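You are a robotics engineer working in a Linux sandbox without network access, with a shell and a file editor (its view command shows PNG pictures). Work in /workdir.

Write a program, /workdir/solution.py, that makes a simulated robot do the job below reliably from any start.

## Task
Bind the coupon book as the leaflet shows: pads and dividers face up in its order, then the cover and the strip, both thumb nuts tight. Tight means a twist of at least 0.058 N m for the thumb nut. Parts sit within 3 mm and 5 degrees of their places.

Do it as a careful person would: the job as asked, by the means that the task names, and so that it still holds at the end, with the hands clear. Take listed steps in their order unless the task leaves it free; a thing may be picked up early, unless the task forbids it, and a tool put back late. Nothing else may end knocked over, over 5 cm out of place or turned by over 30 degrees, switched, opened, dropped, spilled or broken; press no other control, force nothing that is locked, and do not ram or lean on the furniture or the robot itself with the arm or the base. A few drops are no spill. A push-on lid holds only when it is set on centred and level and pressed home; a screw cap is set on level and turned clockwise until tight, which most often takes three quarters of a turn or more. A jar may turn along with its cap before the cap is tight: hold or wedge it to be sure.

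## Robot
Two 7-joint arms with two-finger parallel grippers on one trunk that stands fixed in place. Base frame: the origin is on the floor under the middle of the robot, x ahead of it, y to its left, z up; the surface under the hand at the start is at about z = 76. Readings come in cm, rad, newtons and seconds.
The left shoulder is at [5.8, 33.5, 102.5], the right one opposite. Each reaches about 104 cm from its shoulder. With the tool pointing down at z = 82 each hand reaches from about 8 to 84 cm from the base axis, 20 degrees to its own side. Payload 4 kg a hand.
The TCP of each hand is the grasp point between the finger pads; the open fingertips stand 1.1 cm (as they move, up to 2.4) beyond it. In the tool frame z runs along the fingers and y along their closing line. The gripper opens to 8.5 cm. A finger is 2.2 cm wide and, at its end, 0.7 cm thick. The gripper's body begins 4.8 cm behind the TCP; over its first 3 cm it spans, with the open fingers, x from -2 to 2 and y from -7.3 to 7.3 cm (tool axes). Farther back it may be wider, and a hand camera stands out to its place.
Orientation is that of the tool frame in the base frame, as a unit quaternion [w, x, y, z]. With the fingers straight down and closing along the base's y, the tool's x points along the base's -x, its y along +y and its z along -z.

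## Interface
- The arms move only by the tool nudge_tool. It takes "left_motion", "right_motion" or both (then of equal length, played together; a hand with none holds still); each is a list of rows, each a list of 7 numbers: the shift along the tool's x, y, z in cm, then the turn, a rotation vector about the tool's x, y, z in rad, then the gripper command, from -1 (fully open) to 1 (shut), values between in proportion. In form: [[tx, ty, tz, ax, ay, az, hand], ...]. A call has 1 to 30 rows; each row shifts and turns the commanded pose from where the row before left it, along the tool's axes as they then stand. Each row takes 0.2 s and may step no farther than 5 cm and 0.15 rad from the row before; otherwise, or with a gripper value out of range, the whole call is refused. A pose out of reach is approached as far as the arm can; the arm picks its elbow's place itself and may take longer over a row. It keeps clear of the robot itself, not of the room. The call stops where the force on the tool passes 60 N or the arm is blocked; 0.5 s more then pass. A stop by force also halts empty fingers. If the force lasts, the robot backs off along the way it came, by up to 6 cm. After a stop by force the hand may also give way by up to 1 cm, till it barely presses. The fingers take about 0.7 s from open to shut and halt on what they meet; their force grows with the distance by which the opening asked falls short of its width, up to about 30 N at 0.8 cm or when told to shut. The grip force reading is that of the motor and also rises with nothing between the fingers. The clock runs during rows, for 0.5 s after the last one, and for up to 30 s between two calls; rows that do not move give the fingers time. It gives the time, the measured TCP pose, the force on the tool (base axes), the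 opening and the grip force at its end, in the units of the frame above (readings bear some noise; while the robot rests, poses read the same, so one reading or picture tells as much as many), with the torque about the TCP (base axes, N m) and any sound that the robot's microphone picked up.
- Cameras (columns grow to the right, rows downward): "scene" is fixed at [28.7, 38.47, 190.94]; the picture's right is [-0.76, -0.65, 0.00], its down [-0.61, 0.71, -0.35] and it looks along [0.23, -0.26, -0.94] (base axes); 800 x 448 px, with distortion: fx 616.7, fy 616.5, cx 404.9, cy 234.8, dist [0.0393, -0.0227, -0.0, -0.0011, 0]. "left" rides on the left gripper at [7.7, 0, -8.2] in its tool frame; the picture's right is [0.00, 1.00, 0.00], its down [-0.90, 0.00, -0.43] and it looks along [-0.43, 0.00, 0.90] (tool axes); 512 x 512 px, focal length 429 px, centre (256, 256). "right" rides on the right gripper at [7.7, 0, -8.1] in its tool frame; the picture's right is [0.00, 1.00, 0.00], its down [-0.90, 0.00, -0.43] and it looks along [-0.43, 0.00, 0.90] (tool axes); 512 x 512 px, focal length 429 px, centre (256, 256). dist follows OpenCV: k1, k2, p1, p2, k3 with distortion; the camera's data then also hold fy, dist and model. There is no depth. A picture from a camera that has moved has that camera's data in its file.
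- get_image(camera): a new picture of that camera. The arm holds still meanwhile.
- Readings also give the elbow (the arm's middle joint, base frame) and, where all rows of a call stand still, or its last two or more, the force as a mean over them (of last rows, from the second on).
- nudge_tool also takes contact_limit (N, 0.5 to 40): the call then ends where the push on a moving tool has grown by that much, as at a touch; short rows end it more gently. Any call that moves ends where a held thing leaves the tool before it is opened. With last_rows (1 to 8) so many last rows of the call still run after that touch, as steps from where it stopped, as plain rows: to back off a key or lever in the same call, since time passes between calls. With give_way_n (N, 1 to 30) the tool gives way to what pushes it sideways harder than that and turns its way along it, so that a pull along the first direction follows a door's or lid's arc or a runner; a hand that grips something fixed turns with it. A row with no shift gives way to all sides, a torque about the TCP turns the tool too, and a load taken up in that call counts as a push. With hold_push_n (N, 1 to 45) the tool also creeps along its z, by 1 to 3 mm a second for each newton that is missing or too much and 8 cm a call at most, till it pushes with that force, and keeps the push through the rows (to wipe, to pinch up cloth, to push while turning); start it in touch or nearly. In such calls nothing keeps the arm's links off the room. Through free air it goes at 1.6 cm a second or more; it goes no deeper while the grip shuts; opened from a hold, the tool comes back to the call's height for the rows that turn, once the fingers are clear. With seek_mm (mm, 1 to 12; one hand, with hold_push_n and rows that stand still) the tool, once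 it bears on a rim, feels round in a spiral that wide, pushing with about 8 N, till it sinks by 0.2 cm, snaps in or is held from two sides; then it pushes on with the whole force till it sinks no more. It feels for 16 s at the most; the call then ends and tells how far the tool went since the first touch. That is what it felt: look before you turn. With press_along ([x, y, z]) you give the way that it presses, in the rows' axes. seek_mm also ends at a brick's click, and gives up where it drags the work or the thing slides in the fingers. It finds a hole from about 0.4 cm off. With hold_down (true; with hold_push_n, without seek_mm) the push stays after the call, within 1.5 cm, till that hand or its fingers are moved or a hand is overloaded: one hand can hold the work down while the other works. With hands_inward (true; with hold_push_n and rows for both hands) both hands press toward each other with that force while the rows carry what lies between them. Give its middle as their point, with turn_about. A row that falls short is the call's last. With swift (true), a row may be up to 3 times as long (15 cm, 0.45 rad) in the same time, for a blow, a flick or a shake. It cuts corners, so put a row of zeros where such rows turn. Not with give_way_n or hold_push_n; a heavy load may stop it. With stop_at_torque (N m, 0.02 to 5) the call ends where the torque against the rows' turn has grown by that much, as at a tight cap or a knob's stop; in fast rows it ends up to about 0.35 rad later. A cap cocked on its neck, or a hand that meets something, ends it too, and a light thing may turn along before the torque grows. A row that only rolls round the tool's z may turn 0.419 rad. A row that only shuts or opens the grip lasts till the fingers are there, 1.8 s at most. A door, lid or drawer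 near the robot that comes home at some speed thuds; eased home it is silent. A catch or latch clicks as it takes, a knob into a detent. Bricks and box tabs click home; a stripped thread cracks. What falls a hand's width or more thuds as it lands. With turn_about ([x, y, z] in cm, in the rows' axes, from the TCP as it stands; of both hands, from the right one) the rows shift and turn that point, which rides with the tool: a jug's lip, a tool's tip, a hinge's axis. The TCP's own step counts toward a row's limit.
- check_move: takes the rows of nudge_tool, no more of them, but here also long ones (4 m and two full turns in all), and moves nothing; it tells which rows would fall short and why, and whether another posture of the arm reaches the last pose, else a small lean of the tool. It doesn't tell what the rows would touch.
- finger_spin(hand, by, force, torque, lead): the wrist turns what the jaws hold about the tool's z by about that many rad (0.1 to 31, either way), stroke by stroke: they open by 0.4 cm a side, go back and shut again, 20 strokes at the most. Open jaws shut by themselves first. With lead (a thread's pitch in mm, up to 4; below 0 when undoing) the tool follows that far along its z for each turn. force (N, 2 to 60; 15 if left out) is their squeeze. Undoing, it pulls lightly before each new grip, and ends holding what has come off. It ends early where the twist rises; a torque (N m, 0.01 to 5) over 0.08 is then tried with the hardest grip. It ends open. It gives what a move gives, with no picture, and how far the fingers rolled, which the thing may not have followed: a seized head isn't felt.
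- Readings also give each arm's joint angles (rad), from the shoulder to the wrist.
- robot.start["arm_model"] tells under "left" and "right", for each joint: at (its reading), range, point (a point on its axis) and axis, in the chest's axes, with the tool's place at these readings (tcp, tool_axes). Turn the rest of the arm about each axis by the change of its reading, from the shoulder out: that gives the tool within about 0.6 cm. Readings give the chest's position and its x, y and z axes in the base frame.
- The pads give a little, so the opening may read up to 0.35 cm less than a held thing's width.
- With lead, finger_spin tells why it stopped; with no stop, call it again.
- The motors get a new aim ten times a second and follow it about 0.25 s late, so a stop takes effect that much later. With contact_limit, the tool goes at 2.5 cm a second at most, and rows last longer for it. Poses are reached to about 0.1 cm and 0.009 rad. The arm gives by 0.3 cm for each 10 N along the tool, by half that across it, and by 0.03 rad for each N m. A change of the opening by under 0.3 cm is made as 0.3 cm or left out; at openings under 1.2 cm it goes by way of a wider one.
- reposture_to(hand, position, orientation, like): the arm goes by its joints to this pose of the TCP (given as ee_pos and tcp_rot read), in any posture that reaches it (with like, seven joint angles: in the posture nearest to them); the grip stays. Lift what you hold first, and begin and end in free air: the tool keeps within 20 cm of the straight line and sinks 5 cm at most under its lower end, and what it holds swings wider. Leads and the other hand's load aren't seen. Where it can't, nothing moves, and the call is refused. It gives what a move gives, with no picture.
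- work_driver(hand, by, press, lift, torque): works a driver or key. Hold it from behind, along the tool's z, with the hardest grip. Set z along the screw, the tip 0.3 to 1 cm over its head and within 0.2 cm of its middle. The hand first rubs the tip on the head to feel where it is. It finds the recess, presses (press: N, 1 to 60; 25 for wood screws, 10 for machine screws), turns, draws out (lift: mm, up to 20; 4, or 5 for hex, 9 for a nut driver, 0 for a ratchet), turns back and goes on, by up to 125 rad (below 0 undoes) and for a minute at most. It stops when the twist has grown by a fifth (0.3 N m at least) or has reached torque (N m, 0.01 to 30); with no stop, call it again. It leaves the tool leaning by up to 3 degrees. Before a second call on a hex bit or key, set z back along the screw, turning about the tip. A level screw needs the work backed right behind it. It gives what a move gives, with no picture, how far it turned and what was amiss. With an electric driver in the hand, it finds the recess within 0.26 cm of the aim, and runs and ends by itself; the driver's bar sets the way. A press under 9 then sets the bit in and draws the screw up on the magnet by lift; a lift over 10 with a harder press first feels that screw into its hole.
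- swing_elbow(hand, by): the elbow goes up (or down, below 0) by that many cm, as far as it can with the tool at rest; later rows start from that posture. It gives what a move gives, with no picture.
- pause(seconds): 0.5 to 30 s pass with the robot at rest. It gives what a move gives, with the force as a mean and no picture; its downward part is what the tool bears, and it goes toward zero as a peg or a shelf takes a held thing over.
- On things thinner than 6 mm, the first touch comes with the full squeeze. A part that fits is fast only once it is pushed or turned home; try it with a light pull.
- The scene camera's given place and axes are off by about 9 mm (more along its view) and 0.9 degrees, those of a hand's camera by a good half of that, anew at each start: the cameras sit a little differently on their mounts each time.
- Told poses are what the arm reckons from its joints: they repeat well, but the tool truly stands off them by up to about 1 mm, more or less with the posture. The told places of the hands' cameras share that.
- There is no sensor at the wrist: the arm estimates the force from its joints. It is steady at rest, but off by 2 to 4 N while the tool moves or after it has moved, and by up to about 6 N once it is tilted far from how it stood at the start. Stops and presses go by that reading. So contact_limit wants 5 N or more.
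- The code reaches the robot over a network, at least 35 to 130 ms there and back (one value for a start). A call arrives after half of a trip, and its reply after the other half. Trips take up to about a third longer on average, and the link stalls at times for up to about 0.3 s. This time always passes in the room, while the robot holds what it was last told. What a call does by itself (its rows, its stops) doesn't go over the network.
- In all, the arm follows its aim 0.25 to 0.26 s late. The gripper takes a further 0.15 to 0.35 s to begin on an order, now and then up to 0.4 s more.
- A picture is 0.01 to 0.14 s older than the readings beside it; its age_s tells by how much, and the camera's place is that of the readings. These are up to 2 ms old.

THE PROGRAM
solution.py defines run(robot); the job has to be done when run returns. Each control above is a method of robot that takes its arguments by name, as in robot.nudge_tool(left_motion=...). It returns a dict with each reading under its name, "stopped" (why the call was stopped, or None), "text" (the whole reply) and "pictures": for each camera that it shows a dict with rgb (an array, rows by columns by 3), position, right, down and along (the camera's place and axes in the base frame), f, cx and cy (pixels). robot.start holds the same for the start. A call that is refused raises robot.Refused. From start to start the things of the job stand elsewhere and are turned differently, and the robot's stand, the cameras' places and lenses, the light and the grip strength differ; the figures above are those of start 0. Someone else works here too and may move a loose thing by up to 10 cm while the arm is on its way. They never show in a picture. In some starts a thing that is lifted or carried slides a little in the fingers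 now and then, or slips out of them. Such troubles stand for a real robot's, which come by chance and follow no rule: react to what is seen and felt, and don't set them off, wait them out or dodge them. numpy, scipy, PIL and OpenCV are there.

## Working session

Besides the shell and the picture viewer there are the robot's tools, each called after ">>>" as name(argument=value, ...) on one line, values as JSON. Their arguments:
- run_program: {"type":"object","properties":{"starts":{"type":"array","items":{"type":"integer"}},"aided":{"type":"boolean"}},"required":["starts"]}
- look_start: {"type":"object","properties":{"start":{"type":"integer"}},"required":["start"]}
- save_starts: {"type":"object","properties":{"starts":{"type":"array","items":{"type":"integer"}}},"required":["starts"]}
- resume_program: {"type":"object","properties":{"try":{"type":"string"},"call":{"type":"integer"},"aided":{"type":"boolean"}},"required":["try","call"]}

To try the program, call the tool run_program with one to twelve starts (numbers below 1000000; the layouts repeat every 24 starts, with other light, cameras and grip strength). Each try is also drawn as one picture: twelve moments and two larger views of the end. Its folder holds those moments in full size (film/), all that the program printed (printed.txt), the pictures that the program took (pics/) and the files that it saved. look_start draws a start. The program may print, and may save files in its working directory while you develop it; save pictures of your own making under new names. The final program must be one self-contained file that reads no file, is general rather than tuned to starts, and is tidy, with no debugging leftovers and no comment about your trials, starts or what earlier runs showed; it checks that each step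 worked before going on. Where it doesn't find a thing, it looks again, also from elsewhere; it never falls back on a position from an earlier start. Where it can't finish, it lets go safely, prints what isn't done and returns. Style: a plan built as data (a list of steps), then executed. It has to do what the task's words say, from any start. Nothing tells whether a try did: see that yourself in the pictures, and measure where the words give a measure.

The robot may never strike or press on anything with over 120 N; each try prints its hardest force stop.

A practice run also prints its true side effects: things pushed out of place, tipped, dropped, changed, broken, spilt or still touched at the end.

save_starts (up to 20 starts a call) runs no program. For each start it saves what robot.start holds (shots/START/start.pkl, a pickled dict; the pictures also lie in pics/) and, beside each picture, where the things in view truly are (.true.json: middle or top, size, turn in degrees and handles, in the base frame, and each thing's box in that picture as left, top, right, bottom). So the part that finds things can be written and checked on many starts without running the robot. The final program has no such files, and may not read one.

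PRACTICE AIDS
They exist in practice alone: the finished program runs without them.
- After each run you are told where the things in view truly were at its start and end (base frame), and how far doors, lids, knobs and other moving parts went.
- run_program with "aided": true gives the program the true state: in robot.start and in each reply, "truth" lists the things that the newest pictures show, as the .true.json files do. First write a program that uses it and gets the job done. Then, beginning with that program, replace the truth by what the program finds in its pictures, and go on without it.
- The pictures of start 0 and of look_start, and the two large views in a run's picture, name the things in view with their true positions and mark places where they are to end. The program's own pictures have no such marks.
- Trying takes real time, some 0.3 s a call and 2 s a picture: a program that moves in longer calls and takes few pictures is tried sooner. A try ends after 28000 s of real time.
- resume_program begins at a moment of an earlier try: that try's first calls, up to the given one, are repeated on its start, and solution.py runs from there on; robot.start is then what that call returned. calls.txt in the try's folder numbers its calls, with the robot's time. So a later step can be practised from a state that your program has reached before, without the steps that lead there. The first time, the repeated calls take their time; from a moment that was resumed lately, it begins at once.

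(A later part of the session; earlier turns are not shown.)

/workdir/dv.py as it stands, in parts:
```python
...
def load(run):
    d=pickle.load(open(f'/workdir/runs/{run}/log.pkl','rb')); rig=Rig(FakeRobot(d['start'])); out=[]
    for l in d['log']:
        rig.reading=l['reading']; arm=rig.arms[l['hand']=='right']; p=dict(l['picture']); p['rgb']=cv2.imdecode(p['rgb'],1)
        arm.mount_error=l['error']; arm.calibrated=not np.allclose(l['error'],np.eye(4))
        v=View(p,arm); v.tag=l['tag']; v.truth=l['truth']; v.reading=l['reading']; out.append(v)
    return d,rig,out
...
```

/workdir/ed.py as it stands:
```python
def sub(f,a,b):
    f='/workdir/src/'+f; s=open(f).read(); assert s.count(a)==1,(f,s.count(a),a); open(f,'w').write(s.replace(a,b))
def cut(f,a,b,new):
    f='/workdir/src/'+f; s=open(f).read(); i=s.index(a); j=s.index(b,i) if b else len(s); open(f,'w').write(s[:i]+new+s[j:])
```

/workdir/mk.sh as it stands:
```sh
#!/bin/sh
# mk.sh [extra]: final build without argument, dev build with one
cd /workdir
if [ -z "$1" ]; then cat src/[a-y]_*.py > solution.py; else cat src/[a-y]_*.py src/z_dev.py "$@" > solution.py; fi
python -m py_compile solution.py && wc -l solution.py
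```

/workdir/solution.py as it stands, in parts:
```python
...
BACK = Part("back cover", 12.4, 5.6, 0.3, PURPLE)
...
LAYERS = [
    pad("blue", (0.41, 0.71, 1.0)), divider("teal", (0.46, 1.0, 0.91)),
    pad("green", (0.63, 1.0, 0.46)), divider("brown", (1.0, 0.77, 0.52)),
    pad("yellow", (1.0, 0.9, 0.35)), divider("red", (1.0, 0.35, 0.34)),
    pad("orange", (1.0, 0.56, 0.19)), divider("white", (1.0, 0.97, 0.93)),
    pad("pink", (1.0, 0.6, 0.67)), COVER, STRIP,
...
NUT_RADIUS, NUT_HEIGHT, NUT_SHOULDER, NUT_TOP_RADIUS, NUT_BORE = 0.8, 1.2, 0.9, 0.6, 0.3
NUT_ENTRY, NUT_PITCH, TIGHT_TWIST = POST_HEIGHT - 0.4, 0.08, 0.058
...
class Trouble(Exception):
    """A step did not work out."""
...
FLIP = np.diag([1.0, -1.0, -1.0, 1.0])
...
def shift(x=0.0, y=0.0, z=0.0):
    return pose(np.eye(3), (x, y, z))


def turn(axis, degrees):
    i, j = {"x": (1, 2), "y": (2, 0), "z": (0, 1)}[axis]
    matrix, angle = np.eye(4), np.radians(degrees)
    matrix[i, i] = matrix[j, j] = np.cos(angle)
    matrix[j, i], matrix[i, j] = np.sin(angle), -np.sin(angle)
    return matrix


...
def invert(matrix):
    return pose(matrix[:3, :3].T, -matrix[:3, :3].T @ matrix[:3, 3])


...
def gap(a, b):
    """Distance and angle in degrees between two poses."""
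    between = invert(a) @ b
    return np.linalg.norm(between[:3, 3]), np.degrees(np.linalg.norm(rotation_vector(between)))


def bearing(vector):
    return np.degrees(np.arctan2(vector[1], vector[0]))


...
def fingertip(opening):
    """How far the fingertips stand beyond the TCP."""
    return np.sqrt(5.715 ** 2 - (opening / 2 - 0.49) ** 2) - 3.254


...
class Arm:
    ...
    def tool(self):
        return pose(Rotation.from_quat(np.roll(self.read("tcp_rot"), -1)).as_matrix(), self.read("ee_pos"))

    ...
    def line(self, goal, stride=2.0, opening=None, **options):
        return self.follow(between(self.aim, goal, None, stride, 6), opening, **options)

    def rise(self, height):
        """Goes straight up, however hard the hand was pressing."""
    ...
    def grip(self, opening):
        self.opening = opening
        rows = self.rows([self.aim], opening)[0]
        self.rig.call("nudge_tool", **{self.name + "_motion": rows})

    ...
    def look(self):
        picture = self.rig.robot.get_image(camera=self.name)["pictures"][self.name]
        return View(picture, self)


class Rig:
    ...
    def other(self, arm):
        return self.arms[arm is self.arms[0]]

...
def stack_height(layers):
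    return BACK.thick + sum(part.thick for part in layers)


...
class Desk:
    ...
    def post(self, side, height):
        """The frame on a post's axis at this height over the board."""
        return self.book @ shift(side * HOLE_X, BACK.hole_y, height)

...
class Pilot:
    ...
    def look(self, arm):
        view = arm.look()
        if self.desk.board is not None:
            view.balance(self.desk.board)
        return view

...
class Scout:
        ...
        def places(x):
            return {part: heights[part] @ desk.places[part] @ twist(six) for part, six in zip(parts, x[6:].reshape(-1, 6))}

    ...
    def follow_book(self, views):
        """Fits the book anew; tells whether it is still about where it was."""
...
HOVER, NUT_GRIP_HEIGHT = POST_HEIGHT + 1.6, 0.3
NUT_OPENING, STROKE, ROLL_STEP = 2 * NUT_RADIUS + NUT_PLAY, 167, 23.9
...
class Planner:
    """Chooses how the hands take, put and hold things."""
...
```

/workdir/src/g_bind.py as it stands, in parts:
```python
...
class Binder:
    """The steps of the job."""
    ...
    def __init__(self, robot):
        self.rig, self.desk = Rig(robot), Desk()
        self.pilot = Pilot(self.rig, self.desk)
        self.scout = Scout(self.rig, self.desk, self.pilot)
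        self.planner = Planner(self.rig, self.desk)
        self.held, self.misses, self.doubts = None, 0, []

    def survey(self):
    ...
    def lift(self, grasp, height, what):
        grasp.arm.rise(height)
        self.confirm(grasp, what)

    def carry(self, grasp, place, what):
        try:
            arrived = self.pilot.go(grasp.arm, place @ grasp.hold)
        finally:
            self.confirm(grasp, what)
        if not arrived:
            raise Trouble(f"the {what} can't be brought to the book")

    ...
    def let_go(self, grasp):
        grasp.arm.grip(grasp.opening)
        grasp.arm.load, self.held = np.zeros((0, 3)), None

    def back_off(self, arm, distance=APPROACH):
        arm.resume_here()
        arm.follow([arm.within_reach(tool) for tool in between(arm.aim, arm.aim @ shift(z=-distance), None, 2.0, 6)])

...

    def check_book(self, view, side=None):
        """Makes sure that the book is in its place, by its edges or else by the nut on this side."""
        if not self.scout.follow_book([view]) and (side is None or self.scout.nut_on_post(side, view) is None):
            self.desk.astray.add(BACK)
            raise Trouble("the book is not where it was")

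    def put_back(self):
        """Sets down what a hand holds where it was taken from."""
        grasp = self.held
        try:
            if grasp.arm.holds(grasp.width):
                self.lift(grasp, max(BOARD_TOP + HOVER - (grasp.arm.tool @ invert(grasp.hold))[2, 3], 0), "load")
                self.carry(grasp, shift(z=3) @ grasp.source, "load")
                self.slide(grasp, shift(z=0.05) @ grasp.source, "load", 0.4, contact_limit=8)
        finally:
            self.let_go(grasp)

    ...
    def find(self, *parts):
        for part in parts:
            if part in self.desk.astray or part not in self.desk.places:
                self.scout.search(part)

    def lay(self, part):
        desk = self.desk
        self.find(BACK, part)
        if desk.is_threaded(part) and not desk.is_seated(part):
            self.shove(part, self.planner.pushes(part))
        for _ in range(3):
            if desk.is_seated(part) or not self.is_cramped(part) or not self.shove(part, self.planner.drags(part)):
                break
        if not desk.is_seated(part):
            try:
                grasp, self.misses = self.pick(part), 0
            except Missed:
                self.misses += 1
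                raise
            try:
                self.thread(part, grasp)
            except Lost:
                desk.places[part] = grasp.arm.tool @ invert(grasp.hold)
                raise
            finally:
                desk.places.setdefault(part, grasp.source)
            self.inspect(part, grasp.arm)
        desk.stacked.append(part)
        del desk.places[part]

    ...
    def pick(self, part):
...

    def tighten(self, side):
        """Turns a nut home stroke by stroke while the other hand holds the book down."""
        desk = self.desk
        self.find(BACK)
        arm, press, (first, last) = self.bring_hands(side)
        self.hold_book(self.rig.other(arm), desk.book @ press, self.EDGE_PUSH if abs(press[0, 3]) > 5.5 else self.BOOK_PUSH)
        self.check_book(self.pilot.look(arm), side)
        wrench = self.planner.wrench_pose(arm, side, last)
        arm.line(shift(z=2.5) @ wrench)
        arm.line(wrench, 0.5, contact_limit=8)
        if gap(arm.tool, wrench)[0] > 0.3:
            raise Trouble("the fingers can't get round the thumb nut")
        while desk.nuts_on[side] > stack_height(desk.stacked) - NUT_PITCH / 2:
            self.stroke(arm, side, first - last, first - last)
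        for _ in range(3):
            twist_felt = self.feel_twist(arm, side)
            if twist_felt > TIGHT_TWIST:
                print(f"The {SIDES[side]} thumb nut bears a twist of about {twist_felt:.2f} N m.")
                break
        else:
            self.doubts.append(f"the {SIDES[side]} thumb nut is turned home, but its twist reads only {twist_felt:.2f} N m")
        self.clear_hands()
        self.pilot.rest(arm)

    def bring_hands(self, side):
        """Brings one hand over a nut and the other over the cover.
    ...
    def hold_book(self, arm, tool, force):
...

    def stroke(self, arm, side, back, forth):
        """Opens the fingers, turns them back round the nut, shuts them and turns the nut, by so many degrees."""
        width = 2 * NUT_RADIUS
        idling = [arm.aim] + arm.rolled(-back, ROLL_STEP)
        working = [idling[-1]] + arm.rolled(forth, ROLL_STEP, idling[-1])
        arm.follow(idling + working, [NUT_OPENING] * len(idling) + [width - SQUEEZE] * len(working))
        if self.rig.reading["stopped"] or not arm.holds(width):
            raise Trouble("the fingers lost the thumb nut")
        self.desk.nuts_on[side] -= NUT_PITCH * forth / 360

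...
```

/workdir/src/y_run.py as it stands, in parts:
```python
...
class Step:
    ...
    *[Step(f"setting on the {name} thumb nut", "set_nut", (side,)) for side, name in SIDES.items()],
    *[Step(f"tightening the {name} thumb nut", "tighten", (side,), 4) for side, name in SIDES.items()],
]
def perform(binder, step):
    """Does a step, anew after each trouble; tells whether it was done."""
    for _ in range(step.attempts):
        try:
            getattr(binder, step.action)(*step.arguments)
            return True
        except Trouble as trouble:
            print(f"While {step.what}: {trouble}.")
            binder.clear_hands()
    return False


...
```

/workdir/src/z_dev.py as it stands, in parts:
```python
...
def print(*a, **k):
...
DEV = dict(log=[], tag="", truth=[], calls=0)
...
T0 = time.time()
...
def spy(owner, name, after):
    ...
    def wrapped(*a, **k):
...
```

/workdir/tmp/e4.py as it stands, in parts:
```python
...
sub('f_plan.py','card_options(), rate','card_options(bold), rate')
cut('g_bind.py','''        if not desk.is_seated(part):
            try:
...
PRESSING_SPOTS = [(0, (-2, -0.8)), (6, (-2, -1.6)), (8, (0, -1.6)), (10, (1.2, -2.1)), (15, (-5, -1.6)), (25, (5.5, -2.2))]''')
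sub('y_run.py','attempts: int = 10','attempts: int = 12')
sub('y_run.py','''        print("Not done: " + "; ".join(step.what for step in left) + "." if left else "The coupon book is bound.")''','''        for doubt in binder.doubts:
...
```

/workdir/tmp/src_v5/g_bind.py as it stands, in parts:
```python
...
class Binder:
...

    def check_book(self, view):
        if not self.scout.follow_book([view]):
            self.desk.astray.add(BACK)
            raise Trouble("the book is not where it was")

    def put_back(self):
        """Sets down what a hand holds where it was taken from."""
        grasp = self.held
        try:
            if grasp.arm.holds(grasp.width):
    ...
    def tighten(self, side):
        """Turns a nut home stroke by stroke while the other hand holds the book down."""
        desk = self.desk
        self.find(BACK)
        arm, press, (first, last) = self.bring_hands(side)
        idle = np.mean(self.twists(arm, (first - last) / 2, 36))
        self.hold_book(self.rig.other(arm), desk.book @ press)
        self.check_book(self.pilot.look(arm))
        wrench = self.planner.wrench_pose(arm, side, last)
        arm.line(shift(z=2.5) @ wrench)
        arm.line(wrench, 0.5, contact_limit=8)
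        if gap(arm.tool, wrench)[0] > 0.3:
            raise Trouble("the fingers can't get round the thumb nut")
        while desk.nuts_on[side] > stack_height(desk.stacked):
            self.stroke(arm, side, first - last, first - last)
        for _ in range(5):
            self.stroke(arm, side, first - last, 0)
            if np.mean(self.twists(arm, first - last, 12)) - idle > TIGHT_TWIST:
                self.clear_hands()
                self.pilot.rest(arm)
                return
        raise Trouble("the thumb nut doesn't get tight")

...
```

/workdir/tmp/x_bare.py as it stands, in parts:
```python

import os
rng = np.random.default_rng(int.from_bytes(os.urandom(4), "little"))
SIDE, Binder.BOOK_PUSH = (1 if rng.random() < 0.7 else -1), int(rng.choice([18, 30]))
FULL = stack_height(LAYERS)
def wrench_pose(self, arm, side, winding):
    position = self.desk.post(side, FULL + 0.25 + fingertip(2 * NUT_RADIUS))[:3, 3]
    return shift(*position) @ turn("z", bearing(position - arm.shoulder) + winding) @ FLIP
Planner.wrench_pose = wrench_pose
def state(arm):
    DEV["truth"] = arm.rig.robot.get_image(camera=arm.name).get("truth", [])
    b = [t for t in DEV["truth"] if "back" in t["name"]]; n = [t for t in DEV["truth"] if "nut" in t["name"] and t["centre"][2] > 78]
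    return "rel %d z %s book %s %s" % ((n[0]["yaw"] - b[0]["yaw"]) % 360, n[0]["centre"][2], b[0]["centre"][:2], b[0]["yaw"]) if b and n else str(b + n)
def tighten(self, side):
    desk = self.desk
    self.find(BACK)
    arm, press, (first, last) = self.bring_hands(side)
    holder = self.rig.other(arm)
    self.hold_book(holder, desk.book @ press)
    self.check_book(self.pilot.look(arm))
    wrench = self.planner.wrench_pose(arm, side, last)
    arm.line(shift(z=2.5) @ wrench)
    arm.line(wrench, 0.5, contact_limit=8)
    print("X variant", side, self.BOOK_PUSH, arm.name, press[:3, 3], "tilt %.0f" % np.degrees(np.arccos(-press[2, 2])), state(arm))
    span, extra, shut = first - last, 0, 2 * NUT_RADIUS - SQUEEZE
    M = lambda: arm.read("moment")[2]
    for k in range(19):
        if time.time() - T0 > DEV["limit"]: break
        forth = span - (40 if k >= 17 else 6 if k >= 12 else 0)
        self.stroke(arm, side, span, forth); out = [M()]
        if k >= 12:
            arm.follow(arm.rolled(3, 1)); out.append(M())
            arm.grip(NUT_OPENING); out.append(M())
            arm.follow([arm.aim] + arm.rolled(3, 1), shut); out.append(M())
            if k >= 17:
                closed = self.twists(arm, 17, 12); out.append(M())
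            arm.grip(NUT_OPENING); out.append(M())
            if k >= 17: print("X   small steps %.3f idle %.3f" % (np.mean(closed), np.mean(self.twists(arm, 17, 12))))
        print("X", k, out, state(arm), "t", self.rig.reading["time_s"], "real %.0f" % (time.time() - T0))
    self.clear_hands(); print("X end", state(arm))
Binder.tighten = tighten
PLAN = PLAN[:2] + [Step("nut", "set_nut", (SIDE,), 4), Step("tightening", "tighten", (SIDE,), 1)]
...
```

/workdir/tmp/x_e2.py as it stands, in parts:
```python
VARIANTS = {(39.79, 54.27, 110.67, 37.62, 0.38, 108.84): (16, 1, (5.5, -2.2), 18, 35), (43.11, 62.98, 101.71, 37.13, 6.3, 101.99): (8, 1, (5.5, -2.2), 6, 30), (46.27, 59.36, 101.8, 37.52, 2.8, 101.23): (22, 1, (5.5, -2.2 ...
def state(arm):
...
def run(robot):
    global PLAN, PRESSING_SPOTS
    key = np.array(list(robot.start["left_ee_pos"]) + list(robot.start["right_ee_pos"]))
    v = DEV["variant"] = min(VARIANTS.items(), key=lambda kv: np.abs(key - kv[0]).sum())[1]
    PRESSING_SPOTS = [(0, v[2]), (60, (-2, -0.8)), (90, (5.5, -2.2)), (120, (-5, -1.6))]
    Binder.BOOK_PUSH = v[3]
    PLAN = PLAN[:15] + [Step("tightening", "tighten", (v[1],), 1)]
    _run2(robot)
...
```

```bash
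cd /workdir; cat > tmp/e5.py <<'EOF'
from ed import *
cut('g_bind.py','    def check_book(self, view, side=None):','    def put_back(self):','''    def check_book(self, view):
        """Makes sure that the book is in its place; if a search has just found it there, a poor view is let pass."""
        desk = self.desk
        if not self.scout.follow_book([view]) and (self.searched_at is None or gap(self.searched_at, desk.book)[0] > 0.35):
            self.searched_at = desk.book
            desk.astray.add(BACK)
            raise Trouble("the book doesn't show where it was")

''')
sub('g_bind.py','''        self.held, self.misses, self.doubts = None, 0, []
''','''        self.held, self.doubts = None, []
        self.begin_step()

    def begin_step(self):
        self.misses, self.searched_at = 0, None
''')
sub('y_run.py','''    for _ in range(step.attempts):
''','''    binder.begin_step()
    for _ in range(step.attempts):
''')
sub('y_run.py','"tighten", (side,), 4)','"tighten", (side,), 6)')
cut('g_bind.py','    def tighten(self, side):','''        for _ in range(3):
            twist_felt''','''    def tighten(self, side):
        """Runs a nut down its post, then turns it home while the other hand holds the book down."""
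        desk, top = self.desk, stack_height(self.desk.stacked)
        self.find(BACK)
        arm, press, ends = self.bring_hands(side)
        if desk.nuts_on[side] > top + 1.5 * NUT_PITCH:
            above = arm.aim
            self.wind(arm, side, ends, top + 1.5 * NUT_PITCH)
            arm.grip(NUT_OPENING)
            arm.rise(2.5)
            arm.line(above)
            self.check_book(self.pilot.look(arm))
        self.hold_book(self.rig.other(arm), desk.book @ press, self.EDGE_PUSH if abs(press[0, 3]) > 5.5 else self.BOOK_PUSH)
        self.check_book(self.pilot.look(arm))
        self.wind(arm, side, ends, top - NUT_PITCH / 2)
''')
sub('g_bind.py','''                self.check_book(self.pilot.look(arm), side)
''','''                self.check_book(self.pilot.look(arm))
''')
sub('g_bind.py','''    def stroke(self, arm, side, back, forth):''','''    def wind(self, arm, side, ends, height):
        """Brings the fingers down round a nut and turns it, stroke by stroke, till its foot must be at this height."""
        wrench, span = self.planner.wrench_pose(arm, side, ends[1]), ends[0] - ends[1]
        arm.line(shift(z=2.5) @ wrench)
        arm.line(wrench, 0.5, contact_limit=8)
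        if gap(arm.tool, wrench)[0] > 0.3:
            raise Trouble("the fingers can't get round the thumb nut")
        while self.desk.nuts_on[side] > height:
            self.stroke(arm, side, span, span)

    def stroke(self, arm, side, back, forth):''')
EOF
PYTHONPATH=. python tmp/e5.py
python - <<'EOF'
import pickle
V={16:-3,0:-3,19:-3,8:2,22:3,9:7,13:5,18:4,5:3,4:6,21:5,17:6}
T={}
for s,v in V.items():
    st=pickle.load(open(f'/workdir/runs/031_start{s}/log.pkl','rb'))['start']
    T[tuple(list(st['left_ee_pos'])+list(st['right_ee_pos']))]=(s,v)
open('/workdir/tmp/x_e3.py','w').write('VARIANTS = '+repr(T)+'''
import os
rng = np.random.default_rng(int.from_bytes(os.urandom(4), "little"))
def state(arm):
    DEV["truth"] = arm.rig.robot.get_image(camera=arm.name).get("truth", [])
    b = [t for t in DEV["truth"] if "back" in t["name"]]; n = sorted([t for t in DEV["truth"] if "nut" in t["name"] and t["centre"][2] > 78], key=lambda t: np.linalg.norm(np.array(t["centre"]) - arm.tool[:3, 3]))
    return "nut %s book %s real %.0f" % (n and (n[0]["yaw"], n[0]["centre"][2]), b and (b[0]["centre"][:2], b[0]["yaw"]), time.time() - T0)
def drop(self, part):
    desk = self.desk
    self.find(BACK, part)
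    grasp = self.pick(part)
    self.lift(grasp, 2.0, part.name)
    place = desk.book @ shift(rng.uniform(-3, 3), rng.uniform(-5, -3.6), HOVER) @ turn("z", rng.uniform(-8, 8))
    try:
        self.carry(grasp, place, part.name)
        self.let_go(grasp)
    finally:
        desk.places[part] = grasp.arm.tool @ invert(grasp.hold)
    self.back_off(grasp.arm)
Binder.drop = drop
_run2 = run
def run(robot):
    global PLAN
    DEV["limit"] = 1e9
    if "truth" in robot.start:
        DEV["limit"] = 1400
        key = np.array(list(robot.start["left_ee_pos"]) + list(robot.start["right_ee_pos"]))
        s, k = min(VARIANTS.items(), key=lambda kv: np.abs(key - kv[0]).sum())[1]
        if k < 0:
            FULL, side = stack_height(LAYERS), 1 if s == 16 else -1
            def wrench_pose(self, arm, side, winding):
                position = self.desk.post(side, FULL + 0.25 + fingertip(2 * NUT_RADIUS))[:3, 3]
                return shift(*position) @ turn("z", bearing(position - arm.shoulder) + winding) @ FLIP
            Planner.wrench_pose = wrench_pose
            spy(Binder, "stroke", lambda r, self, arm, *a: print("X", state(arm)))
            _tighten = Binder.tighten
            def tighten(self, side):
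                self.desk.nuts_on[side] = stack_height(self.desk.stacked) + 0.3
                _tighten(self, side)
            Binder.tighten = tighten
            Binder.hold_book = lambda self, arm, tool, force, inner=Binder.hold_book: (print("X hold", force), inner(self, arm, tool, force))
            PLAN = PLAN[:2 - k] + [Step("nut", "set_nut", (side,), 4), Step("tightening", "tighten", (side,), 2)]
        else:
            PLAN = PLAN[:2 + k] + [step for j in range(k, 11) for step in (Step("dropping", "drop", (LAYERS[j],), 2), PLAN[2 + j])]
    _run2(robot)
''')
EOF
./mk.sh tmp/x_e3.py; sed -n '/    def lay/,/    def pick(/p;/    def tighten/,/    def bring_hands/p' src/g_bind.py; python -m pyflakes solution.py 2>&1 | head
```

```text
2418 solution.py
    def lay(self, part):
        desk = self.desk
        self.find(BACK, part)
        if desk.is_threaded(part) and not desk.is_seated(part):
            self.shove(part, self.planner.pushes(part))
        for _ in range(3):
            if desk.is_seated(part) or not self.is_cramped(part) or not self.shove(part, self.planner.drags(part)):
                break
        if not desk.is_seated(part):
            try:
                grasp, self.misses = self.pick(part), 0
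            except Missed:
                self.misses += 1
                raise
            try:
                self.thread(part, grasp)
            except Lost:
                desk.places[part] = grasp.arm.tool @ invert(grasp.hold)
                raise
            finally:
                desk.places.setdefault(part, grasp.source)
            self.inspect(part, grasp.arm)
        desk.stacked.append(part)
        del desk.places[part]

    def is_cramped(self, part):
        """Whether a part had better be slid into the open before it is taken."""
        return self.misses > 1 or not any(self.planner.card_grasps(part, bold=self.desk.on_rails(part)))

    def pick(self, part):
    def tighten(self, side):
        """Runs a nut down its post, then turns it home while the other hand holds the book down."""
        desk, top = self.desk, stack_height(self.desk.stacked)
        self.find(BACK)
        arm, press, ends = self.bring_hands(side)
        if desk.nuts_on[side] > top + 1.5 * NUT_PITCH:
            above = arm.aim
            self.wind(arm, side, ends, top + 1.5 * NUT_PITCH)
            arm.grip(NUT_OPENING)
            arm.rise(2.5)
            arm.line(above)
            self.check_book(self.pilot.look(arm))
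        self.hold_book(self.rig.other(arm), desk.book @ press, self.EDGE_PUSH if abs(press[0, 3]) > 5.5 else self.BOOK_PUSH)
        self.check_book(self.pilot.look(arm))
        self.wind(arm, side, ends, top - NUT_PITCH / 2)
        for _ in range(3):
            twist_felt = self.feel_twist(arm, side)
            if twist_felt > TIGHT_TWIST:
                print(f"The {SIDES[side]} thumb nut bears a twist of about {twist_felt:.2f} N m.")
                break
        else:
            self.doubts.append(f"the {SIDES[side]} thumb nut is turned home, but its twist reads only {twist_felt:.2f} N m")
        self.clear_hands()
        self.pilot.rest(arm)

    def bring_hands(self, side):
python3.13: No module named pyflakes
```

```bash
cd /workdir; sed -i 's/stacked) + 0.3$/stacked) + 0.45/' tmp/x_e3.py; grep -c "0.45" tmp/x_e3.py; ./mk.sh tmp/x_e3.py
```

```text
1
2418 solution.py
```

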